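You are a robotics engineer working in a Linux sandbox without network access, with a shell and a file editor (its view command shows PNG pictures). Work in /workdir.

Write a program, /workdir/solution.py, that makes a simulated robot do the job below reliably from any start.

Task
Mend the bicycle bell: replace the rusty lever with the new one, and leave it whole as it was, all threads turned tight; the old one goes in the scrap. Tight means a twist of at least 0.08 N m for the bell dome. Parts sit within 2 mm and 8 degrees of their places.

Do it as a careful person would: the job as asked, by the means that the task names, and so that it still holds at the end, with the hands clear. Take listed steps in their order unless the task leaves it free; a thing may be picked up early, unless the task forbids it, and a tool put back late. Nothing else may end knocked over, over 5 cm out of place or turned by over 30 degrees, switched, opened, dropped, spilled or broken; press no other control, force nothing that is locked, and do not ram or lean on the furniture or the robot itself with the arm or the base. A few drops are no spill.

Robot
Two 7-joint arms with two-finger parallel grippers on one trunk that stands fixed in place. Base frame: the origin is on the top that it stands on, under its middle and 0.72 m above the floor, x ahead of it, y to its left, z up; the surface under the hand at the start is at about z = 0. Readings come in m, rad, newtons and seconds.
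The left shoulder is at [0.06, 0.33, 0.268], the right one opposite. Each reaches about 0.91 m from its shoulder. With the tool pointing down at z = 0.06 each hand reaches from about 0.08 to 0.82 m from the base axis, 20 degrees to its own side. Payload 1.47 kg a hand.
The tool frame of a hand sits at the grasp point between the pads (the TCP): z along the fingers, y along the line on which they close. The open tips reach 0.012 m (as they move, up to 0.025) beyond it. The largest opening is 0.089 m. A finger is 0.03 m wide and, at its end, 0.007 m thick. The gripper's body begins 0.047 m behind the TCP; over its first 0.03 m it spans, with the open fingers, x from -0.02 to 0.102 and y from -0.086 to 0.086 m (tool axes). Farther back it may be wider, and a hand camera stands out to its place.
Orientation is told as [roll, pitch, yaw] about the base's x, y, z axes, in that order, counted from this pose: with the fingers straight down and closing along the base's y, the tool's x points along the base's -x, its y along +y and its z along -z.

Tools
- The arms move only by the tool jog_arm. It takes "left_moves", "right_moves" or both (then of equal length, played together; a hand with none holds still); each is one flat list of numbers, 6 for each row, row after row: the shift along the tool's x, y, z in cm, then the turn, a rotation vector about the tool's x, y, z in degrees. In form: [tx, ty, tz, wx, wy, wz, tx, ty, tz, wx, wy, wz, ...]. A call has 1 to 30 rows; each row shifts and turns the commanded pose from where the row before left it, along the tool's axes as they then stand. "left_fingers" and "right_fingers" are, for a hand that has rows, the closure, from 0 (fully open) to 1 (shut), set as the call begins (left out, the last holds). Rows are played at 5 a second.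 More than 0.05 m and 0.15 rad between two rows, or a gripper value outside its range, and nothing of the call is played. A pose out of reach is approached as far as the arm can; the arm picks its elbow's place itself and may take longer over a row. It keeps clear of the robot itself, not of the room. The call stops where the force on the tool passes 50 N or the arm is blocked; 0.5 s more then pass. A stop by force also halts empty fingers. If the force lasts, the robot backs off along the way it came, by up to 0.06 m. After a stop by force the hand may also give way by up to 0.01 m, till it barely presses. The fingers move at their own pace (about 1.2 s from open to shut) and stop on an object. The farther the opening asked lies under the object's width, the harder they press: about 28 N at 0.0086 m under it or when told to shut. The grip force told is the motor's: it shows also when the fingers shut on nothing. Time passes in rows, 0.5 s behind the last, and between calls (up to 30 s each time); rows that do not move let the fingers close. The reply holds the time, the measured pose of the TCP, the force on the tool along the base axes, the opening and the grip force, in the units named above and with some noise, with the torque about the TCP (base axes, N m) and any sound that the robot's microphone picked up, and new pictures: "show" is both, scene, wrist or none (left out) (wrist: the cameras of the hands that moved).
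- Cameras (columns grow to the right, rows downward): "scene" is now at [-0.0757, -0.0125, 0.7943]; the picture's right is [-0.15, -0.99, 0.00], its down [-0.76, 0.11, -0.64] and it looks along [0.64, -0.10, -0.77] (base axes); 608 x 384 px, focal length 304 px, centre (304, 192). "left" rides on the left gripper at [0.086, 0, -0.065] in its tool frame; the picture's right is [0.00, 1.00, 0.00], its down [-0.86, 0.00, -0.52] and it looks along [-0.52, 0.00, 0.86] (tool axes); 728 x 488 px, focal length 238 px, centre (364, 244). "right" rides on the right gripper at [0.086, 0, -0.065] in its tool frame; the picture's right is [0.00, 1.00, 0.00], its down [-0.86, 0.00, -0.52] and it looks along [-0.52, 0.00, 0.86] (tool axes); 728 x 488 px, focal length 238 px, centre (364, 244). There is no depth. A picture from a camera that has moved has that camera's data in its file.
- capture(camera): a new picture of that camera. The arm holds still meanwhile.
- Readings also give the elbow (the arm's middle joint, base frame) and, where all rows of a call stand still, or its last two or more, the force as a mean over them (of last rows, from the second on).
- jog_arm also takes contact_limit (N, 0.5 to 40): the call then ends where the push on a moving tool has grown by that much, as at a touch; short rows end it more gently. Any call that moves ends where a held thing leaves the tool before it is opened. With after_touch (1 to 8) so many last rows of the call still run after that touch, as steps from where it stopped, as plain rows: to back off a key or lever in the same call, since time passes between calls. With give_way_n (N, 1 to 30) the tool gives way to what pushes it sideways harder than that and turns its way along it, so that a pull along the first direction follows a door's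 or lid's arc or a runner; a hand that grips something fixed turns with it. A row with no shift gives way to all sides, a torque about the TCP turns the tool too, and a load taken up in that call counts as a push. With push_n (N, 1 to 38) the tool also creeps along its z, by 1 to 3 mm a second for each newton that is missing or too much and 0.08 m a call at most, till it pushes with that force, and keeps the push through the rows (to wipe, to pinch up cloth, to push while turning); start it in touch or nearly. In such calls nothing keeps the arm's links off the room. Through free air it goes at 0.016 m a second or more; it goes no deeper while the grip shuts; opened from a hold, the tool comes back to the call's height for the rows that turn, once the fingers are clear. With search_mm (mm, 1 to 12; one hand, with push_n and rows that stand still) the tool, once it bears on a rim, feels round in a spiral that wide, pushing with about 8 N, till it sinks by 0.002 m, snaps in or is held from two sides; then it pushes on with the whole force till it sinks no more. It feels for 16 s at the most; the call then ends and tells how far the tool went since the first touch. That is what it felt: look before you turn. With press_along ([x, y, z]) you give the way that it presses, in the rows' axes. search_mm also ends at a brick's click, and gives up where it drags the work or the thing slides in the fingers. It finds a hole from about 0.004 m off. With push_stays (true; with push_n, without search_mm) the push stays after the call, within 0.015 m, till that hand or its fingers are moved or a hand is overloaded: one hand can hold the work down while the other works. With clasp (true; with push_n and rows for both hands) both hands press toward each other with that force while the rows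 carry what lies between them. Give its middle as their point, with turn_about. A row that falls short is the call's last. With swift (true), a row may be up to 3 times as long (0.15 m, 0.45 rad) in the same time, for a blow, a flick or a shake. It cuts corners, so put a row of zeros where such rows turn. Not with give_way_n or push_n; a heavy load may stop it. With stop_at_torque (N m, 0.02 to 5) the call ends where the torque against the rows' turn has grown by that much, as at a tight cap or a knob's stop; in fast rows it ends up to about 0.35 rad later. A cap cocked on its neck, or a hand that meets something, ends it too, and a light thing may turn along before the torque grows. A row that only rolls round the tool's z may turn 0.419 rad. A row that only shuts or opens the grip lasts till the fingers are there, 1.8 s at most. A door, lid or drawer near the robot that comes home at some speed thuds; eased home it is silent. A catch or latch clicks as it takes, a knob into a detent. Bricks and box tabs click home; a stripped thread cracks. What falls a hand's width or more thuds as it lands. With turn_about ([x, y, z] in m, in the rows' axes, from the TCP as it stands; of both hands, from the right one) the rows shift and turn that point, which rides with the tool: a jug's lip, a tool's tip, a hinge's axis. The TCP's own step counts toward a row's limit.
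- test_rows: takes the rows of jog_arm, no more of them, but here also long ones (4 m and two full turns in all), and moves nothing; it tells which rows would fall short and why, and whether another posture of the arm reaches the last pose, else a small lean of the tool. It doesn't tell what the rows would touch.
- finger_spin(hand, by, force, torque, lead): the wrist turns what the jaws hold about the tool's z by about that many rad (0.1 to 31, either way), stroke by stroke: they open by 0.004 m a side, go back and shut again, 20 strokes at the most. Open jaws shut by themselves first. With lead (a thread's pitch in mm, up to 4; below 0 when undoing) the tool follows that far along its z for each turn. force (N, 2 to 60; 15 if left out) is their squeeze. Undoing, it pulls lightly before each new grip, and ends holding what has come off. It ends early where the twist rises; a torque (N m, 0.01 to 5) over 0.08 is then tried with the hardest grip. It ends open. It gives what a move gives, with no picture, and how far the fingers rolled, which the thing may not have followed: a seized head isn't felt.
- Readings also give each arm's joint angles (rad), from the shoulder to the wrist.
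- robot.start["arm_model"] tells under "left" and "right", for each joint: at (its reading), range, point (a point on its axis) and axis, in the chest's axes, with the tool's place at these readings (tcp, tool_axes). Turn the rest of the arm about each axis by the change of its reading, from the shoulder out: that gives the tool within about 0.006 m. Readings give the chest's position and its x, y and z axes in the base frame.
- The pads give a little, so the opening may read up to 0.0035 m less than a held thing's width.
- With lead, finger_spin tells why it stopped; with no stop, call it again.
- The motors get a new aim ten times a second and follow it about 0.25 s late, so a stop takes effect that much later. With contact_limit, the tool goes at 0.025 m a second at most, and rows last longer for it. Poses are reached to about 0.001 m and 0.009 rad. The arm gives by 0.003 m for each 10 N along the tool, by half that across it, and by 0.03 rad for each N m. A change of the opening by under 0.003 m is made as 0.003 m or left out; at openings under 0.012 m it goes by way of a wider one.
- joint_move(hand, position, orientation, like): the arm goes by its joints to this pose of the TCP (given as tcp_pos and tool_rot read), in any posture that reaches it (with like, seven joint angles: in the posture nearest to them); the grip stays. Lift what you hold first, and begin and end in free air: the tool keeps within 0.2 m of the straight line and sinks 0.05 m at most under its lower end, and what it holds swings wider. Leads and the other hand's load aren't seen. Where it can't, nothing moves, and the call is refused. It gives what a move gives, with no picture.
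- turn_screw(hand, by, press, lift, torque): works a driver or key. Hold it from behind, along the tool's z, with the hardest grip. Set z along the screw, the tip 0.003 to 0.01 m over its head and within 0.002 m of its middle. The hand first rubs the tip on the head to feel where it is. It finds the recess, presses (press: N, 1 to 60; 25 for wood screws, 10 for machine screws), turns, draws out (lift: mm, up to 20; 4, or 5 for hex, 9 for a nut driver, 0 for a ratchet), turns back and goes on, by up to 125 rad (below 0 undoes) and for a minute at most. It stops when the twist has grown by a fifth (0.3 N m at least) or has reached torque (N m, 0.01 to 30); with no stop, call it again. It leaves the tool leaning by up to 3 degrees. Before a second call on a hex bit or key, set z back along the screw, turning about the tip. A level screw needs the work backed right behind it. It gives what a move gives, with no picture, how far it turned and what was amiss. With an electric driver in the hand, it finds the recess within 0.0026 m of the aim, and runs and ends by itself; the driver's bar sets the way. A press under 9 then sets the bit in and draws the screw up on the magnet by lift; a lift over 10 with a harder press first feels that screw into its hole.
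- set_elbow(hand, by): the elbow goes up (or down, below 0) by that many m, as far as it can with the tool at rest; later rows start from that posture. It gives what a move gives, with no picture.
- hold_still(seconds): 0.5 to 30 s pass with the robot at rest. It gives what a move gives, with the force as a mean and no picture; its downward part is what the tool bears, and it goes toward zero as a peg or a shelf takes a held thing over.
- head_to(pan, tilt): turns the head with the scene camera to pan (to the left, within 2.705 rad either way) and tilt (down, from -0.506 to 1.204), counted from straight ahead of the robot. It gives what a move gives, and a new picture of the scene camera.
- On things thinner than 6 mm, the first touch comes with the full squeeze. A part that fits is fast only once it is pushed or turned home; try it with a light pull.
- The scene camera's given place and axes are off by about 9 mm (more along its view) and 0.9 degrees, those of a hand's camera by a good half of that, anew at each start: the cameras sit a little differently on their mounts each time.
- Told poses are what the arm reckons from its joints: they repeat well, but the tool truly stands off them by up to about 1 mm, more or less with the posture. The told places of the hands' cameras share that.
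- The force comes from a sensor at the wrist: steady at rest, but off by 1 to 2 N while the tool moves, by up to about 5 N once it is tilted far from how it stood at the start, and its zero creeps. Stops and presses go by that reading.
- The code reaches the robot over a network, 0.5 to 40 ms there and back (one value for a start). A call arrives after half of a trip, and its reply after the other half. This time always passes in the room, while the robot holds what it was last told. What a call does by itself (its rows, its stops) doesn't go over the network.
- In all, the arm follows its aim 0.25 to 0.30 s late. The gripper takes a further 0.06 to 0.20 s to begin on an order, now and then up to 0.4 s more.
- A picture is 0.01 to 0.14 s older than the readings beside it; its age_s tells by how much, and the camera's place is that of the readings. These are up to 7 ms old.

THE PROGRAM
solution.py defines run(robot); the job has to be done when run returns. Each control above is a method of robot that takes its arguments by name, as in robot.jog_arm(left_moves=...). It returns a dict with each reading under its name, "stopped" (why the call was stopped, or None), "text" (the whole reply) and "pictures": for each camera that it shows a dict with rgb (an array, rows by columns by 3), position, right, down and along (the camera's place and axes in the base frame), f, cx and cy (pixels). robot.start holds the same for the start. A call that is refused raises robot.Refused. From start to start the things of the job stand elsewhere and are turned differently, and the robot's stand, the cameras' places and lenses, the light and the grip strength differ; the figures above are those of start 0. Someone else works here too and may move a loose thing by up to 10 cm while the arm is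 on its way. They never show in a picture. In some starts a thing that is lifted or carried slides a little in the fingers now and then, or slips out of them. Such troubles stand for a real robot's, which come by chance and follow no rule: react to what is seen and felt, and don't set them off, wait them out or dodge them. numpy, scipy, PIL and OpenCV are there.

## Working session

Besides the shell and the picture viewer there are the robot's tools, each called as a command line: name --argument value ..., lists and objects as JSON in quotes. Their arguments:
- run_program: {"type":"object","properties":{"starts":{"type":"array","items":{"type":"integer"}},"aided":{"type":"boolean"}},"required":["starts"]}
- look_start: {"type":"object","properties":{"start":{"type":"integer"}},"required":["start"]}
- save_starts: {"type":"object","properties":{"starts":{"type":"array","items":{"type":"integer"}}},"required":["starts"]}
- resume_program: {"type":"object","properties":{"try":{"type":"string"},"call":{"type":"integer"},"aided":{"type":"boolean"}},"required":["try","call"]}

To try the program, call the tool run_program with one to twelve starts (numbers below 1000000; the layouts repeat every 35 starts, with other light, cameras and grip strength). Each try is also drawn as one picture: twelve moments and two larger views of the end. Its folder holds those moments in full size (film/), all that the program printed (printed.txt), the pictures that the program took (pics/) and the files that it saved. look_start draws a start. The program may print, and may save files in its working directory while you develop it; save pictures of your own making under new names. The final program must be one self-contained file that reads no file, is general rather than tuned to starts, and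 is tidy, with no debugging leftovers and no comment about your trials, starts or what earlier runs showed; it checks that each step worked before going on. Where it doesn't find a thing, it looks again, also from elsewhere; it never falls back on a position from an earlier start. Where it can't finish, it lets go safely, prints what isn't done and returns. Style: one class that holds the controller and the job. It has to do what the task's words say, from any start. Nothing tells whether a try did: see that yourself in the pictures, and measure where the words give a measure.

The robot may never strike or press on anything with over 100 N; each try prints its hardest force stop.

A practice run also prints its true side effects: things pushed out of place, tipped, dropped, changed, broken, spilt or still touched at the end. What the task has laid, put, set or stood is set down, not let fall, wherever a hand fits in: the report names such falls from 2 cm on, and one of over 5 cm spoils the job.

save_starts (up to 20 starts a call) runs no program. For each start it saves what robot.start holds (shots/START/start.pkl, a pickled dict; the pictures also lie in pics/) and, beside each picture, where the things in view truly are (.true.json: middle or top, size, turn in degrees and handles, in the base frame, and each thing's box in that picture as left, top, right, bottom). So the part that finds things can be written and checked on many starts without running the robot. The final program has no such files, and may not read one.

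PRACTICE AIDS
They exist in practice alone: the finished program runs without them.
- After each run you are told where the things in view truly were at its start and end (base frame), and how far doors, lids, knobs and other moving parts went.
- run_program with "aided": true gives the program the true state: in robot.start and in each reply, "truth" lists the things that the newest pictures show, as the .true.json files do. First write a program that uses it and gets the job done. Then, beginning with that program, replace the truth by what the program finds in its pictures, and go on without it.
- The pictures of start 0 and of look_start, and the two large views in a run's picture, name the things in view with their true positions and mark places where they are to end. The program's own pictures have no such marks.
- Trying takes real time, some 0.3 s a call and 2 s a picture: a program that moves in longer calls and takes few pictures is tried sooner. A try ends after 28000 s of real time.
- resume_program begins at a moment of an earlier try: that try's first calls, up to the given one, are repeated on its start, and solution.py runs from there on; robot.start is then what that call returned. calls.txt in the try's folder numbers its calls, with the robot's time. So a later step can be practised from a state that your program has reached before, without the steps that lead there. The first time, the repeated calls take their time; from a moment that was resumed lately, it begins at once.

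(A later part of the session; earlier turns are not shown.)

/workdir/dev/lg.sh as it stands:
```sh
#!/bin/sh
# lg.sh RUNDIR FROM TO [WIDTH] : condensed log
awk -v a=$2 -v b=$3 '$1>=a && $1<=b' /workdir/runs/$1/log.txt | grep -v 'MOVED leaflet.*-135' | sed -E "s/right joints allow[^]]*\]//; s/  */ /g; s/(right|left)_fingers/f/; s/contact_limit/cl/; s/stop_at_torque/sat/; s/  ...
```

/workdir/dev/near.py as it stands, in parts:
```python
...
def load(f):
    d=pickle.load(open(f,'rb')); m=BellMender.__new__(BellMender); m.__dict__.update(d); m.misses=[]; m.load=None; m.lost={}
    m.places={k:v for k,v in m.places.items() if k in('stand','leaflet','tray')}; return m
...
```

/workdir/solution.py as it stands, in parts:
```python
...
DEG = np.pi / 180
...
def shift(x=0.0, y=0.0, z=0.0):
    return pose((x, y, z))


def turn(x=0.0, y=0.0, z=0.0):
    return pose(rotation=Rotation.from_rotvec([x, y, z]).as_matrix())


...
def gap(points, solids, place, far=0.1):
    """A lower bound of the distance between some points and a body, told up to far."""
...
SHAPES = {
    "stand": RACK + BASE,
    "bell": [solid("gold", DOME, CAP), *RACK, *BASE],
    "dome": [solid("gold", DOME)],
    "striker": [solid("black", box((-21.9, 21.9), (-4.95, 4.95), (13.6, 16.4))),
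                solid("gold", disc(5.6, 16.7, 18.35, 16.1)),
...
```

```bash
cd /workdir && cp -r src src_after_095 && cat src/b_vision.py && ./build.sh && grep -n "truth\|open(\|pickle\|TRUE" solution.py
```

```text
# ---------------------------------------------------------------- pictures

COLOURS = {"table": (155, 190, 165), "red": (160, 45, 45), "gold": (180, 135, 25), "blue": (35, 85, 190),
           "rust": (140, 72, 45), "cream": (215, 212, 195), "steel": (150, 152, 160), "chrome": (150, 150, 155),
           "black": (35, 35, 38), "hole": (5, 5, 5)}
PALETTE = list(COLOURS)
RGB = np.array(list(COLOURS.values()), float)


def colour_masks(rgb):
    """For each colour of the palette, the pixels that may show it."""
    smooth = cv2.GaussianBlur(rgb, (0, 0), 0.7)
    hue, saturation, value = cv2.split(cv2.cvtColor(smooth, cv2.COLOR_RGB2HSV))
    green = 1 - smooth[..., 0] / np.maximum(smooth[..., 1], 1)
    table = (hue > 70) & (hue < 185) & (saturation > 0.04) & (saturation < 0.45) & (value > 50)
    table &= green > 0.4 * (np.percentile(green[table], 85) if table.any() else 0)
    vivid = (saturation > 0.4) & (value > 35)
    hue = (hue + 30) % 360 - 30
    return np.stack([table,
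                     vivid & (hue < 11),
                     vivid & (hue > 28) & (hue < 62),
                     vivid & (hue > 205) & (hue < 250) & (value > 60),
                     vivid & (hue > 7) & (hue < 32),
                     ~table & ~vivid & (value > 110),
                     ~table & ~vivid,
                     ~table,
                     ~table & (value < 100),
                     value >= 0])


def camera_of(picture):
    axes = np.array([picture["right"], picture["down"], picture["along"]], float).T
    return pose(picture["position"], Rotation.from_matrix(axes).as_matrix())


def view_of(picture, carrier=np.eye(4), mount=None, covers=()):
    """A picture with its camera, which sits on a carrier or else where it is told to be.

    covers are bodies in front of the lens whose edges are not to be trusted.
    """
    rgb = np.asarray(picture["rgb"], np.float32)
    return SimpleNamespace(rgb=rgb, masks=colour_masks(rgb), carrier=carrier, covers=list(covers),
                           camera=camera_of(picture) if mount is None else carrier @ mount, focal=picture["f"],
                           centre=np.array([picture["cx"], picture["cy"]]) - 0.5, size=np.array(rgb.shape[1::-1]))


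def project(view, points, camera=None):
    local = apply(inverse(view.camera if camera is None else camera), points)
    return local[..., :2] / np.maximum(local[..., 2:], 1e-3) * view.focal + view.centre


def rays_of(view, pixels):
    flat = (np.asarray(pixels, float) - view.centre) / view.focal
    rays = np.concatenate([flat, np.ones_like(flat[..., :1])], -1) @ view.camera[:3, :3].T
    return rays / np.linalg.norm(rays, axis=-1, keepdims=True)


def on_level(view, pixel, height):
    """Where a pixel's ray meets a level; far off if it does not look down."""
    ray, origin = rays_of(view, pixel), view.camera[:3, 3]
    return origin + ray * (height - origin[2]) / min(ray[2], -1e-3)


def inside(view, pixels):
    return ((pixels >= 2) & (pixels < view.size - 3)).all(-1)


def shows(view, colour, points):
    """Whether the picture has the colour at each of the points."""
    pixels = project(view, points)
    column, row = np.moveaxis(np.clip(pixels.round(), 0, view.size - 1).astype(int), -1, 0)
    return inside(view, pixels) & view.masks[PALETTE.index(colour), row, column]


def paint(view, bodies, corner, size, step=1):
    """The colours that the bodies give a window of the picture; 0 where none of them is."""
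    canvas = np.zeros(tuple(size[::-1]), np.uint8)
    pieces = [(apply(place, piece.corners), piece.colour) for solids, place in bodies for piece in solids]
    for corners, colour in sorted(pieces, key=lambda piece: piece[0][:, 2].max()):
        ahead = corners[(corners - view.camera[:3, 3]) @ view.camera[:3, 2] > 0.02]
        if len(ahead):
            pixels = (project(view, ahead) - corner) / step
            cv2.fillConvexPoly(canvas, cv2.convexHull((pixels * 8).astype(np.int32)), PALETTE.index(colour), shift=3)
    return canvas


def overlay(view, masks, solids, place):
    """Slides a body's likeness over the picture: how well it agrees at best, and by what shift in pixels.

    masks are the picture's colours, but the first tells where it shows what is known to be there.
    """
    pixels = project(view, apply(place, corners_of(solids)))
    extent = np.ptp(pixels, axis=0)
    step = int(np.ceil(extent.max() / 48))
    play = int(extent.max() / step / 2) + 2
    corner = np.floor(pixels.min(0)).astype(int) - 5 * step
    size = (extent / step).astype(int) + 11
    likeness = paint(view, [(solids, place)], corner, size, step)
    body = (likeness > 0).astype(np.uint8)
    ring = cv2.dilate(body, np.ones((7, 7))) - cv2.dilate(body, np.ones((3, 3)))
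    columns, rows = (corner[k] + step * np.arange(-play, size[k] + play) for k in (0, 1))
    window = masks[:, np.clip(rows, 0, view.size[1] - 1)[:, None], np.clip(columns, 0, view.size[0] - 1)]
    window &= inside(view, np.stack(np.meshgrid(columns, rows), -1))

    def count(index, template):
        return cv2.matchTemplate(window[index].astype(np.float32), template.astype(np.float32), cv2.TM_CCORR)

    within = sum(count(index, likeness == index) for index in np.unique(likeness)[1:]) / body.sum()
    scores = within * count(0, ring) / ring.sum()
    row, column = np.unravel_index(scores.argmax(), scores.shape)
    return scores[row, column], (np.array([column, row]) - play) * step


def sightings(view, solids, poses, others, near, radius):
    """Where a body may stand, by its colours: (score, pose) pairs, the best first.

    poses are those to try, apart from their place on the table; it is looked for within the
    radius about the point near.
    """
    known = paint(view, [*others, *view.covers], (0, 0), view.size)
    explained = (known > 0) & np.take_along_axis(view.masks, known[None], 0)[0]
    masks = view.masks & ~explained
    masks[0] |= explained
    key = view.masks[PALETTE.index(solids[0].colour)]
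    taken = cv2.dilate((key & explained).astype(np.uint8), np.ones((3, 3)))
    _, _, stats, middles = cv2.connectedComponentsWithStats((key & (taken == 0)).astype(np.uint8))
    centre = solids[0].corners.mean(0)
    sides = np.sort(np.ptp(solids[0].corners, axis=0))
    span = np.ptp(corners_of(solids), axis=0).max()
    blobs = []
    for area, middle in zip(stats[1:, cv2.CC_STAT_AREA], middles[1:]):
        point = on_level(view, middle, apply(poses[0], centre)[2])
        depth = np.linalg.norm(point - view.camera[:3, 3])
        scale = view.focal / depth
        if (np.linalg.norm(point[:2] - near[:2]) < radius + span / 2
                and max(0.12 * sides[1] * sides[2] * scale ** 2, 4) < area < 3 * (span * scale) ** 2
                and cast(view, [middle], others)[0][0] > depth - 8 * MM):
            blobs.append((-area / scale ** 2, *middle))
    found = []
    for _, *middle in sorted(blobs)[:6]:
        tries = []
        for stance in poses:
            spot = apply(stance, centre)
            score, offset = overlay(view, masks, solids, pose(on_level(view, middle, spot[2]) - spot) @ stance)
            tries.append((score, pose(on_level(view, middle + offset, spot[2]) - spot) @ stance))
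        found += sorted(tries, key=lambda pair: -pair[0])[:1]
    return sorted(found, key=lambda pair: -pair[0])


def cast(view, pixels, bodies):
    """The distance and the colour of the first solid that each pixel shows."""
    rays = rays_of(view, pixels)
    depth, colour = np.full(len(rays), np.inf), np.zeros(len(rays), int)
    for solids, place in bodies:
        origin, local = apply(inverse(place), view.camera[:3, 3]), rays @ place[:3, :3]
        for piece in solids:
            reach = entry(piece, origin, local)
            colour[reach < depth] = PALETTE.index(piece.colour)
            depth = np.minimum(depth, reach)
    return depth, colour


def outline(view, solids, place, others):
    """The visible colour edges of a body: points in its frame, their normals, and the colours on both sides."""
    points, normals, inner = [], [], []
    for piece in solids:
        pixels = project(view, apply(place, piece.corners))
        ring = cv2.convexHull(pixels.astype(np.float32), returnPoints=False)[:, 0]
        ring = np.append(ring, ring[0])
        sides = np.diff(pixels[ring], axis=0)
        run = np.append(0, np.cumsum(np.linalg.norm(sides, axis=1)))
        stops = np.arange(1, run[-1], max(2, run[-1] / 200))
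        side = sides[np.searchsorted(run, stops, "right") - 1]
        points.append(np.stack([np.interp(stops, run, axis) for axis in piece.corners[ring].T], 1))
        normals.append(side[:, ::-1] * [1, -1] / np.linalg.norm(side, axis=1, keepdims=True))
        inner.append(np.full(len(stops), PALETTE.index(piece.colour)))
    points, normals, inner = (np.concatenate(column) for column in (points, normals, inner))
    world = apply(place, points)
    pixels = project(view, world)
    bodies = [(solids, place), *others, *view.covers]
    outer = cast(view, pixels + 1.5 * normals, bodies)[1]
    keep = inside(view, pixels) & (outer != inner) & (cast(view, pixels - 1.5 * normals, bodies)[1] == inner)
    keep &= cast(view, pixels, bodies)[0] > np.linalg.norm(world - view.camera[:3, 3], axis=1) - 1.5 * MM
    for side in (-3, 3):
        keep &= np.isinf(cast(view, pixels + side * normals, view.covers)[0])
    return points[keep], normals[keep], inner[keep], outer[keep]


def edge_strength(view, spots, normals, change):
    """How much the picture changes across each spot in the way that the change of colour expects."""
    def sample(offset):
        grid = np.ascontiguousarray(spots + offset, np.float32)
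        return cv2.remap(view.rgb, grid, None, cv2.INTER_LINEAR, borderMode=cv2.BORDER_REPLICATE)

    across, along = 0.75 * normals[:, None], 0.6 * normals[:, None, ::-1] * [1, -1]
    step = sum(sample(side + across) - sample(side - across) for side in (along, -along)) / 2
    lighter = change.mean(1, keepdims=True)
    tint = change - lighter
    vivid = np.linalg.norm(tint, axis=1, keepdims=True)
    light = np.where(np.abs(lighter) > 70, step.mean(2) * np.sign(lighter), np.abs(step.mean(2)))
    return np.einsum("nkc,nc->nk", step, tint / np.maximum(vivid, 20)) + light * np.where(vivid > 60, 0.25, 0.8)


def match(view, solids, place, others, reach):
    """Pairs a body's edges with those of the picture: points, normals, pixels and weights."""
    points, normals, inner, outer = outline(view, solids, place, others)
    if not len(points):
        return points, normals, normals, np.zeros(0)
    pixels = project(view, apply(place, points))
    offsets = np.arange(-reach, reach + 0.1, 0.5)
    spots = pixels[:, None] + offsets[:, None] * normals[:, None]
    strength = edge_strength(view, spots, normals, RGB[outer] - RGB[inner])
    found = (strength * np.exp(-0.5 * (offsets / reach) ** 2)).argmax(1)
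    best = np.clip(found, 1, len(offsets) - 2)
    before, peak, after = (strength[np.arange(len(best)), best + k] for k in (-1, 0, 1))
    fraction = np.clip((after - before) / np.maximum(2 * (2 * peak - before - after), 1e-3), -1, 1)
    weight = np.clip((peak - 4) / 25, 0, 1) * (found == best)
    return points, normals, pixels + (offsets[best] + 0.5 * fraction)[:, None] * normals, weight


def fit(views, solids, place, spread, others=(), reaches=(5, 3, 2, 2), axes=None, mount=None, guesses=None):
    """Moves a body till its edges lie on those of the pictures.

    spread tells how far it may shift (mm) and turn (degrees) in the given axes, else in its own. With a
    mount, that of the camera is fitted too. guesses tell where each picture by itself shows the body.
    Returns the pose, the share of the outline that was found, and the mount.
    """
    spread = np.array([*spread, 4, 4, 4, 0.6, 0.6, 0.6]) * np.tile(np.repeat([MM, DEG], 3), 2)
    free = np.diag(spread)[(spread > 0) & (np.arange(12) < (6 if mount is None else 12))]
    numbers, share = np.zeros(len(free)), 0.0
    axes = place if axes is None else axes
    local = inverse(axes) @ place

    def poses(values):
        change = values @ free
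        return axes @ nudge(change[:6]) @ local, None if mount is None else mount @ nudge(change[6:])

    def misses(values, matches):
        body, seat = poses(values)
        cameras = [view.camera if mount is None else view.carrier @ seat for view in views]
        return np.concatenate([((project(view, apply(body, points), camera) - pixels) * normals).sum(1)
                               for view, camera, (points, normals, pixels, _) in zip(views, cameras, matches)])

    for reach in reaches:
        bodies, guesses = guesses or [poses(numbers)[0]] * len(views), None
        matches = [match(view, solids, body, others, reach) for view, body in zip(views, bodies)]
        trust = np.concatenate([pairs[3] for pairs in matches])
        if len(trust) < 10:
            return place, 0.0, mount
        for _ in range(4):
            miss = misses(numbers, matches)
            slopes = np.stack([(misses(numbers + 0.01 * unit, matches) - miss) / 0.01 for unit in np.eye(len(free))], 1)
            weighted = slopes.T * trust / (1 + (miss / (0.3 * reach)) ** 2)
            numbers = numbers - np.linalg.solve(weighted @ slopes + np.eye(len(free)), weighted @ miss + numbers)
        share = np.mean((trust > 0.15) & (np.abs(misses(numbers, matches)) < 1.0))
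        if mount is not None:
            for view in views:
                view.camera = view.carrier @ poses(numbers)[1]
    return poses(numbers)[0], share, poses(numbers)[1]


def recognise(views, solids, rests, levels, others, near, guesses=()):
    """How a body lies near a point, from pictures of several sides: how well that fits, and its pose.

    rests are the directions in it that may point up, levels the heights on which it may lie. That it
    leans or hangs on something is believed only if it fits clearly better.
    """
    guesses, results = list(guesses), [(0.0, None)]
    for up, level in product(rests, levels):
        poses = stances(solids, up, level)
        found = [pair for view in views for pair in sightings(view, solids, poses, others, near, 0.04)]
        guesses += [place for score, place in sorted(found, key=lambda pair: -pair[0])[:2] if score > 0.25]
    for place in guesses:
        for spread, doubt in (((5, 5, 0, 0, 0, 10), 0.0), ((5, 5, 3, 10, 10, 10), 0.1)):
            place, share, _ = fit(views, solids, place, spread, others, (8, 5, 3, 2, 2), middle_of(solids, place))
            if bottom_of(solids, place) > min(levels) - 2.5 * MM:
                results.append((share - doubt, place))
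    return max(results, key=lambda result: result[0])
1776 solution.py
```

run_program --starts '[420,421,422,423,425,426,428,430,431,439,446,447]'

```text
start 420: the program ran to its end; ended at 507 s after 321 calls; force stops 0; side effects: none; picture: runs/096_start420/film.png
truly, at the start (base frame, m): new lever middle [0.392, -0.171, 0.007], turned 112.0 degrees; bell dome middle [0.55, -0.07, 0.084], turned 0.0 degrees; rusty lever middle [0.544, -0.098, 0.073], turned 0.0 degrees; bikebell scrap top [0.81, -0.06, 0.004], turned 0.0 degrees; leaflet middle [0.628, 0.165, 0.133], turned 5.0 degrees
truly, at the end (base frame, m): new lever middle [0.544, -0.098, 0.073], turned -1.0 degrees; bell dome middle [0.55, -0.07, 0.084], turned 3.0 degrees; rusty lever middle [0.813, -0.058, 0.011], turned -11.0 degrees; bikebell scrap top [0.81, -0.06, 0.004], turned 0.0 degrees; leaflet middle [0.628, 0.165, 0.133], turned 5.0 degrees; scrap middle [0.81, -0.06, 0.012], turned 0.0 degrees
Mishap: the dome has slid in the fingers.
The bell is mended and the rusty lever is in the scrap.

start 421: the program ran to its end; ended at 667 s after 418 calls; force stops 0; side effects: none; picture: runs/096_start421/film.png
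truly, at the start (base frame, m): new lever middle [0.214, -0.208, 0.007], turned -155.0 degrees; bell dome middle [0.28, -0.3, 0.084], turned -90.0 degrees; rusty lever middle [0.252, -0.294, 0.073], turned -90.0 degrees; bikebell scrap top [0.29, -0.56, 0.004], turned -90.0 degrees; scrap middle [0.29, -0.56, 0.012], turned -90.0 degrees; leaflet middle [0.56, -0.322, 0.133], turned -75.0 degrees
truly, at the end (base frame, m): new lever middle [0.252, -0.294, 0.073], turned -89.0 degrees; bell dome middle [0.28, -0.3, 0.084], turned 138.0 degrees; rusty lever middle [0.288, -0.559, 0.011], turned -151.0 degrees; bikebell scrap top [0.29, -0.56, 0.004], turned -90.0 degrees; leaflet middle [0.56, -0.322, 0.133], turned -75.0 degrees; scrap middle [0.29, -0.56, 0.012], turned -90.0 degrees
Mishap: the dome slipped out of the fingers.
Mishap: the gear slipped out of the fingers.
The bell is mended and the rusty lever is in the scrap.

start 422: the program ran to its end; ended at 615 s after 400 calls; force stops 0; side effects: none; picture: runs/096_start422/film.png
truly, at the start (base frame, m): new lever middle [0.538, 0.091, 0.007], turned -49.0 degrees; bell dome middle [0.509, 0.269, 0.084], turned 45.0 degrees; rusty lever middle [0.525, 0.245, 0.073], turned 45.0 degrees; bikebell scrap top [0.686, 0.46, 0.004], turned 45.0 degrees; leaflet middle [0.365, 0.476, 0.133], turned 58.0 degrees; scrap middle [0.686, 0.46, 0.012], turned 45.0 degrees
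truly, at the end (base frame, m): new lever middle [0.524, 0.245, 0.073], turned 45.0 degrees; bell dome middle [0.509, 0.269, 0.084], turned 51.0 degrees; rusty lever middle [0.687, 0.46, 0.011], turned -20.0 degrees; bikebell scrap top [0.686, 0.46, 0.004], turned 45.0 degrees; leaflet middle [0.365, 0.476, 0.133], turned 58.0 degrees; scrap middle [0.686, 0.46, 0.012], turned 45.0 degrees
Mishap: the fingers did not get hold of the striker.
The bell is mended and the rusty lever is in the scrap.

start 423: the program ran to its end; ended at 448 s after 292 calls; force stops 0; side effects: none; picture: runs/096_start423/film.png
truly, at the start (base frame, m): new lever middle [0.344, -0.133, 0.007], turned -54.0 degrees; bell dome middle [0.28, -0.3, 0.084], turned -90.0 degrees; rusty lever middle [0.252, -0.294, 0.073], turned -90.0 degrees; bikebell scrap top [0.29, -0.56, 0.004], turned -90.0 degrees; scrap middle [0.29, -0.56, 0.012], turned -90.0 degrees; leaflet middle [0.573, -0.303, 0.133], turned -82.0 degrees
truly, at the end (base frame, m): new lever middle [0.252, -0.294, 0.073], turned -90.0 degrees; bell dome middle [0.28, -0.3, 0.084], turned -86.0 degrees; rusty lever middle [0.289, -0.559, 0.011], turned -152.0 degrees; bikebell scrap top [0.29, -0.56, 0.004], turned -90.0 degrees; leaflet middle [0.573, -0.303, 0.133], turned -82.0 degrees; scrap middle [0.29, -0.56, 0.012], turned -90.0 degrees
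The bell is mended and the rusty lever is in the scrap.

start 425: the program ran to its end; ended at 458 s after 289 calls; force stops 0; side effects: none; picture: runs/096_start425/film.png
truly, at the start (base frame, m): new lever middle [0.559, -0.186, 0.007], turned 148.0 degrees; bell dome middle [0.55, -0.07, 0.084], turned 0.0 degrees; rusty lever middle [0.544, -0.098, 0.073], turned 0.0 degrees; bikebell scrap top [0.81, -0.06, 0.004], turned 0.0 degrees; leaflet middle [0.626, 0.212, 0.133], turned -14.0 degrees
truly, at the end (base frame, m): new lever middle [0.544, -0.098, 0.073], turned 0.0 degrees; bell dome middle [0.55, -0.07, 0.084], turned 6.0 degrees; rusty lever middle [0.813, -0.059, 0.011], turned -10.0 degrees; bikebell scrap top [0.81, -0.06, 0.004], turned 0.0 degrees; leaflet middle [0.626, 0.212, 0.133], turned -14.0 degrees; scrap middle [0.81, -0.06, 0.012], turned 0.0 degrees
The bell is mended and the rusty lever is in the scrap.

start 426: the program ran to its end; ended at 471 s after 302 calls; force stops 0; side effects: none; picture: runs/096_start426/film.png
truly, at the start (base frame, m): new lever middle [0.632, 0.147, 0.007], turned -18.0 degrees; bell dome middle [0.509, 0.269, 0.084], turned 45.0 degrees; rusty lever middle [0.525, 0.245, 0.073], turned 45.0 degrees; bikebell scrap top [0.686, 0.46, 0.004], turned 45.0 degrees; leaflet middle [0.368, 0.444, 0.133], turned 55.0 degrees
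truly, at the end (base frame, m): new lever middle [0.525, 0.244, 0.073], turned 43.0 degrees; bell dome middle [0.509, 0.269, 0.084], turned 50.0 degrees; rusty lever middle [0.687, 0.46, 0.011], turned 70.0 degrees; bikebell scrap top [0.686, 0.46, 0.004], turned 45.0 degrees; leaflet middle [0.368, 0.444, 0.133], turned 55.0 degrees; scrap middle [0.686, 0.46, 0.012], turned 45.0 degrees
The bell is mended and the rusty lever is in the scrap.

start 428: the program ran to its end; ended at 532 s after 350 calls; force stops 0; side effects: none; picture: runs/096_start428/film.png
truly, at the start (base frame, m): new lever middle [0.185, -0.336, 0.007], turned 172.0 degrees; bell dome middle [0.28, -0.3, 0.084], turned -90.0 degrees; rusty lever middle [0.252, -0.294, 0.073], turned -90.0 degrees; bikebell scrap top [0.29, -0.56, 0.004], turned -90.0 degrees; leaflet middle [0.529, -0.359, 0.133], turned -88.0 degrees; scrap middle [0.29, -0.56, 0.012], turned -90.0 degrees
truly, at the end (base frame, m): new lever middle [0.252, -0.294, 0.073], turned -90.0 degrees; bell dome middle [0.28, -0.3, 0.084], turned -84.0 degrees; rusty lever middle [0.289, -0.559, 0.011], turned -151.0 degrees; bikebell scrap top [0.29, -0.56, 0.004], turned -90.0 degrees; leaflet middle [0.529, -0.359, 0.133], turned -88.0 degrees; scrap middle [0.29, -0.56, 0.012], turned -90.0 degrees
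The bell is mended and the rusty lever is in the scrap.

start 430: the program ran to its end; ended at 454 s after 282 calls; force stops 0; side effects: none; picture: runs/096_start430/film.png
truly, at the start (base frame, m): new lever middle [0.522, 0.028, 0.007], turned -62.0 degrees; bell dome middle [0.55, -0.07, 0.084], turned 0.0 degrees; rusty lever middle [0.544, -0.098, 0.073], turned 0.0 degrees; bikebell scrap top [0.81, -0.06, 0.004], turned 0.0 degrees; leaflet middle [0.638, 0.235, 0.133], turned -7.0 degrees
truly, at the end (base frame, m): new lever middle [0.544, -0.098, 0.073], turned 0.0 degrees; bell dome middle [0.55, -0.07, 0.084], turned 5.0 degrees; rusty lever middle [0.812, -0.06, 0.011], turned -10.0 degrees; bikebell scrap top [0.81, -0.06, 0.004], turned 0.0 degrees; scrap middle [0.81, -0.06, 0.012], turned 0.0 degrees; leaflet middle [0.638, 0.235, 0.133], turned -7.0 degrees
The bell is mended and the rusty lever is in the scrap.

start 431: the program ran to its end; ended at 457 s after 301 calls; force stops 0; side effects: none; picture: runs/096_start431/film.png
truly, at the start (base frame, m): new lever middle [0.165, -0.176, 0.007], turned 25.0 degrees; bell dome middle [0.28, -0.3, 0.084], turned -90.0 degrees; rusty lever middle [0.252, -0.294, 0.073], turned -90.0 degrees; bikebell scrap top [0.29, -0.56, 0.004], turned -90.0 degrees; scrap middle [0.29, -0.56, 0.012], turned -90.0 degrees; leaflet middle [0.548, -0.291, 0.133], turned -91.0 degrees
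truly, at the end (base frame, m): new lever middle [0.252, -0.294, 0.073], turned -89.0 degrees; bell dome middle [0.28, -0.3, 0.084], turned -87.0 degrees; rusty lever middle [0.288, -0.559, 0.011], turned -150.0 degrees; bikebell scrap top [0.29, -0.56, 0.004], turned -90.0 degrees; leaflet middle [0.548, -0.291, 0.133], turned -91.0 degrees; scrap middle [0.29, -0.56, 0.012], turned -90.0 degrees
The bell is mended and the rusty lever is in the scrap.

start 439: the program ran to its end; ended at 451 s after 290 calls; force stops 0; side effects: none; picture: runs/096_start439/film.png
truly, at the start (base frame, m): new lever middle [0.457, -0.208, 0.007], turned -174.0 degrees; bell dome middle [0.55, -0.07, 0.084], turned 0.0 degrees; rusty lever middle [0.544, -0.098, 0.073], turned 0.0 degrees; bikebell scrap top [0.567, -0.191, 0.004], turned 118.0 degrees; leaflet middle [0.69, 0.13, 0.133], turned -13.0 degrees; scrap middle [0.567, -0.191, 0.012], turned 118.0 degrees
truly, at the end (base frame, m): new lever middle [0.544, -0.098, 0.073], turned 0.0 degrees; bell dome middle [0.55, -0.07, 0.084], turned 4.0 degrees; rusty lever middle [0.566, -0.191, 0.011], turned -9.0 degrees; bikebell scrap top [0.567, -0.191, 0.004], turned 118.0 degrees; scrap middle [0.567, -0.191, 0.012], turned 118.0 degrees; leaflet middle [0.69, 0.13, 0.133], turned -13.0 degrees
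The bell is mended and the rusty lever is in the scrap.

start 446: the program ran to its end; ended at 445 s after 289 calls; force stops 0; side effects: none; picture: runs/096_start446/film.png
truly, at the start (base frame, m): new lever middle [0.588, 0.032, 0.007], turned 127.0 degrees; bell dome middle [0.45, -0.07, 0.084], turned 0.0 degrees; rusty lever middle [0.444, -0.098, 0.073], turned 0.0 degrees; bikebell scrap top [0.71, -0.06, 0.004], turned 0.0 degrees; leaflet middle [0.574, 0.243, 0.133], turned -9.0 degrees
truly, at the end (base frame, m): new lever middle [0.444, -0.098, 0.073], turned 0.0 degrees; bell dome middle [0.45, -0.07, 0.084], turned 3.0 degrees; rusty lever middle [0.71, -0.06, 0.011], turned -8.0 degrees; bikebell scrap top [0.71, -0.06, 0.004], turned 0.0 degrees; scrap middle [0.71, -0.06, 0.012], turned 0.0 degrees; leaflet middle [0.35, 0.551, 0.133], turned 180.0 degrees; leaflet middle [0.574, 0.243, 0.133], turned -9.0 degrees
The bell is mended and the rusty lever is in the scrap.

start 447: the program ran to its end; ended at 532 s after 325 calls; force stops 0; side effects: none; picture: runs/096_start447/film.png
truly, at the start (base frame, m): new lever middle [0.551, -0.063, 0.007], turned 119.0 degrees; bell dome middle [0.438, 0.127, 0.084], turned 45.0 degrees; rusty lever middle [0.454, 0.104, 0.073], turned 45.0 degrees; bikebell scrap top [0.615, 0.318, 0.004], turned 45.0 degrees; leaflet middle [0.212, 0.237, 0.133], turned 43.0 degrees; scrap middle [0.615, 0.318, 0.012], turned 45.0 degrees
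truly, at the end (base frame, m): new lever middle [0.454, 0.103, 0.073], turned 45.0 degrees; bell dome middle [0.438, 0.127, 0.084], turned 50.0 degrees; rusty lever middle [0.615, 0.318, 0.011], turned 76.0 degrees; bikebell scrap top [0.615, 0.318, 0.004], turned 45.0 degrees; leaflet middle [0.229, 0.227, 0.133], turned 44.0 degrees; scrap middle [0.615, 0.318, 0.012], turned 45.0 degrees
The bell is mended and the rusty lever is in the scrap.
```

View /workdir/runs/096_start421/film.png

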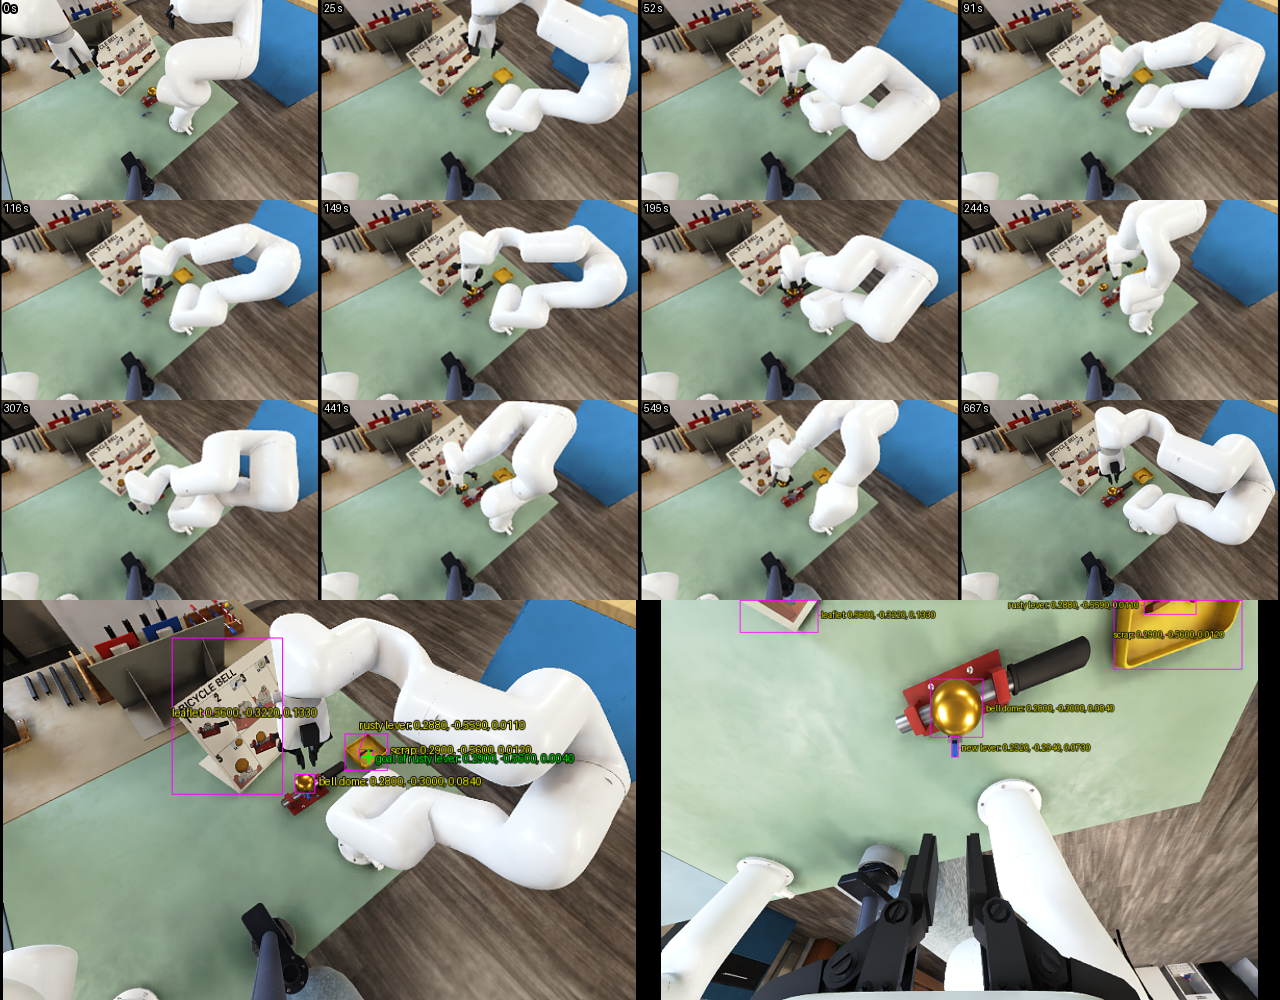

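View /workdir/runs/096_start447/film.png

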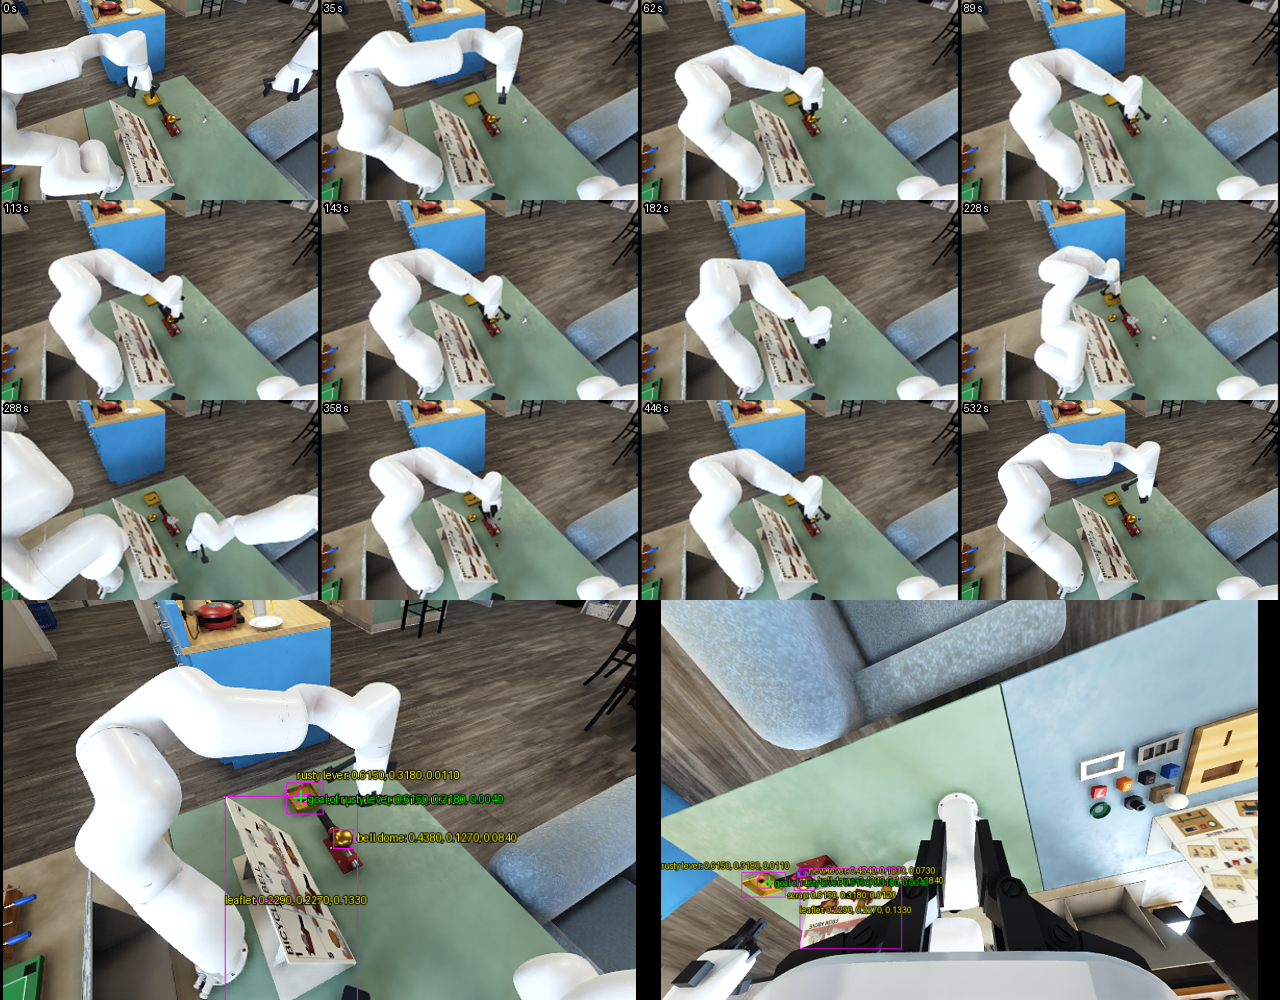

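```bash
cd /workdir; ls runs/096_start447 runs/096_start447/film; head -30 runs/096_start447/calls.txt | cut -c1-200
```

```text
runs/096_start447:
calls.txt
film
film.png
pics
printed.txt
solution.py

runs/096_start447/film:
00_0s.png
01_35s.png
02_62s.png
03_89s.png
04_113s.png
05_143s.png
06_182s.png
07_228s.png
08_288s.png
09_358s.png
10_446s.png
11_532s.png
1 2.6 s jog_arm
2 6.7 s joint_move
3 7.7 s jog_arm
4 9.7 s joint_move
5 9.7 s test_rows
6 12.1 s jog_arm
7 12.1 s capture
8 12.2 s test_rows
9 14.4 s jog_arm
10 16.6 s jog_arm
11 16.6 s capture
12 16.6 s test_rows
13 19.8 s jog_arm
14 19.8 s capture
15 19.9 s test_rows
16 22.1 s jog_arm
17 24.2 s jog_arm
18 24.2 s capture
19 34.6 s test_rows
20 37.1 s jog_arm
21 37.2 s capture
22 37.2 s test_rows
23 39.4 s jog_arm
24 41.6 s jog_arm
25 41.6 s capture
26 41.7 s test_rows
27 43.9 s jog_arm
28 46.0 s jog_arm
29 46.1 s capture
30 46.1 s test_rows
```

```bash
cd /workdir && cat dev/layouts.py | head -20; python3 - <<'E'
import json,glob,numpy as np
exec(open('solution.py').read())
for s in range(35):
    seen=set()
    for f in glob.glob('shots/%d/**/*.true.json'%s,recursive=True):
        d=json.load(open(f)); d=d if isinstance(d,list) else d.get('things',d)
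        for t in d:
            if t.get('name','').startswith('leaflet') :
                key=tuple(t['middle'])
                if key in seen: continue
                seen.add(key)
                yaw=[v for k,v in t.items() if 'turn' in k][0]
                p=shift(*t['middle'][:2])@turn(z=yaw*DEG)
                g=[gap(np.array([[.06,y,.268]]),SHAPES['leaflet'],p,.2) for y in (.33,-.33)]
                if min(g)<.2: print(s,key,yaw,np.round(g,3))
E
```

```text
import json,pickle,numpy as np,cv2
for s in range(35):
    T={}
    for c in ('scene','left','right'):
        for t in json.load(open(f'shots/{s}/pics/000_{c}.true.json'))['things']: T[t['name']]=t
    d=pickle.load(open(f'shots/{s}/start.pkl','rb'))
    print(s,'L',d['left_tcp_pos'],'R',d['right_tcp_pos'],d['head pan, tilt'],d['chest position'], d['pictures']['left']['f'],d['pictures']['right']['f'],d['pictures']['scene']['f'])
    for n,t in T.items(): print('    ',n,t.get('centre',t.get('top')),t['size'],t['yaw'],t.get('tilt'))
ims=[cv2.imread(f'shots/{s}/pics/000_scene.png') for s in range(35)]
for s,i in enumerate(ims): cv2.putText(i,str(s),(5,25),0,0.8,(0,0,255),2)
ims.append(ims[0]*0)
for k in range(4):
    a=ims[9*k:9*k+9]
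    cv2.imwrite(f'view/scenes{k}.png',np.vstack([np.hstack(a[3*i:3*i+3]) for i in range(3)]))Traceback (most recent call last):
  File "<stdin>", line 9, in <module>
KeyError: 'middle'
```

```bash
cd /workdir && python3 - <<'E'
import json,glob,numpy as np
exec(open('solution.py').read())
for s in range(35):
    seen=set()
    for f in glob.glob('shots/%d/pics/*.true.json'%s):
        for t in json.load(open(f))['things']:
            if t['name'].startswith('leaflet') :
                key=tuple(t['centre'])
                if key in seen: continue
                seen.add(key)
                p=shift(*key[:2])@turn(z=t['yaw']*DEG)
                g=[gap(np.array([[.06,y,.268]]),SHAPES['leaflet'],p,.25) for y in (.33,-.33)]
                if min(g)<.25: print(s,key,t['yaw'],np.round(g,3))
E
grep -l "" runs/*_start*/log.txt | while read f; do s=$(echo $f | sed -E 's/.*start([0-9]+).*/\1/'); m=$((s%35)); if [ $m = 27 -o $m = 2 -o $m = 6 ]; then echo "$f m=$m moved: $(grep -c 'MOVED leaflet' $f) use: $(grep -c 'USE right' $f)"; fi; done | tail -32
```

```text
2 (0.365, 0.476, 0.133) 58.0 [0.116 0.25 ]
6 (0.368, 0.444, 0.133) 55.0 [0.121 0.25 ]
27 (0.212, 0.237, 0.133) 43.0 [0.106 0.25 ]
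runs/045_start342/log.txt m=27 moved: 2 use: 0
runs/053_start251/log.txt m=6 moved: 372 use: 9
runs/053_start377/log.txt m=27 moved: 93 use: 2
runs/062_start282/log.txt m=2 moved: 0 use: 0
runs/062_start286/log.txt m=6 moved: 0 use: 0
runs/062_start317/log.txt m=2 moved: 1242 use: 6
runs/063_start317/log.txt m=2 moved: 0 use: 0
runs/064_start1017/log.txt m=2 moved: 0 use: 0
runs/064_start1021/log.txt m=6 moved: 0 use: 0
runs/064_start1042/log.txt m=27 moved: 15 use: 1
runs/064_start1052/log.txt m=2 moved: 0 use: 0
runs/064_start1056/log.txt m=6 moved: 0 use: 0
runs/064_start1077/log.txt m=27 moved: 124 use: 2
runs/064_start1087/log.txt m=2 moved: 0 use: 0
runs/064_start1091/log.txt m=6 moved: 0 use: 0
runs/076_start1122/log.txt m=2 moved: 0 use: 0
runs/076_start1126/log.txt m=6 moved: 0 use: 0
runs/076_start1147/log.txt m=27 moved: 68 use: 1
runs/077_start1157/log.txt m=2 moved: 0 use: 0
runs/077_start1161/log.txt m=6 moved: 0 use: 0
runs/077_start1182/log.txt m=27 moved: 66 use: 1
runs/085_start1192/log.txt m=2 moved: 0 use: 0
runs/085_start1196/log.txt m=6 moved: 0 use: 0
runs/085_start1217/log.txt m=27 moved: 15 use: 1
runs/087_start1192/log.txt m=2 moved: 0 use: 0
runs/090_start1192/log.txt m=2 moved: 0 use: 0
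runs/091_start1192/log.txt m=2 moved: 0 use: 0
runs/091_start1231/log.txt m=6 moved: 0 use: 0
runs/092_start1192/log.txt m=2 moved: 0 use: 0
runs/092_start1231/log.txt m=6 moved: 0 use: 0
runs/093_start1227/log.txt m=2 moved: 0 use: 0
runs/093_start1252/log.txt m=27 moved: 182 use: 3
```

```bash
cd /workdir && for r in 053_start251 062_start317 093_start1252 076_start1147; do echo $r; grep "MOVED leaflet" runs/$r/log.txt | sed -E 's/.*-> //' | sort | uniq -c | sort -rn | head -6; done; grep -n "MOVED leaflet" runs/076_start1147/log.txt | head -3;  sh dev/lg.sh 093_start1252 132 137 150 | grep -v "fit\|look"
```

```text
053_start251
    186 [0.368, 0.444, 0.133] 55.0 0
    186 [-0.001, 0.637, 0.133] -135.0 0
062_start317
    621 [0.365, 0.476, 0.133] 58.0 0
    621 [-0.001, 0.637, 0.133] -135.0 0
093_start1252
     90 [0.227, 0.227, 0.133] 46.0 0
     90 [-0.072, 0.496, 0.133] -135.0 0
      1 [0.219, 0.231, 0.133] 45.0 0
      1 [0.217, 0.233, 0.133] 45.0 0
076_start1147
     34 [0.228, 0.227, 0.133] 45.0 0
     34 [-0.072, 0.496, 0.133] -135.0 0
287: 158  242.0        MOVED leaflet [0.212, 0.237, 0.133] 43.0 0 -> [-0.072, 0.496, 0.133] -135.0 0
290: 160  246.5        MOVED leaflet [-0.072, 0.496, 0.133] -135.0 0 -> [0.228, 0.227, 0.133] 45.0 0
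291: 160  246.5        MOVED leaflet [0.228, 0.227, 0.133] 45.0 0 -> [-0.072, 0.496, 0.133] -135.0 0
 132 204.1 . l 1 {f: 0.76} (170.5 -102.5 79.1 y-30.4 t0.0) F [-0.1 -0.3 0.1] Tz 0.01 w21.7 
 134 207.6 . l 14 {f: 0.76} (266.3 -59.7 162.3 y43.4 t0.3) F [-0.3 -0.4 0.] Tz -0.01 w21.7 
 135 210.9 . l 14 {f: 0.76} (368.3 23.6 163.4 y137.9 t0.0) F [0.4 -0.9 -0.3] Tz 0.0 w21.7 
 136 210.9 MOVED leaflet [0.212, 0.237, 0.133] 43.0 0 -> [0.217, 0.233, 0.133] 45.0 0
 136 214.3 . l 14 {f: 0.76} (434.4 123.9 162.4 y-135.2 t0.1) F [0. -0.4 -0.1] Tz 0.0 w21.7 
 136 214.3 CONFIRM striker
 137 214.3 -> confirm True
 137 214.3 CLOSE_ON striker
```

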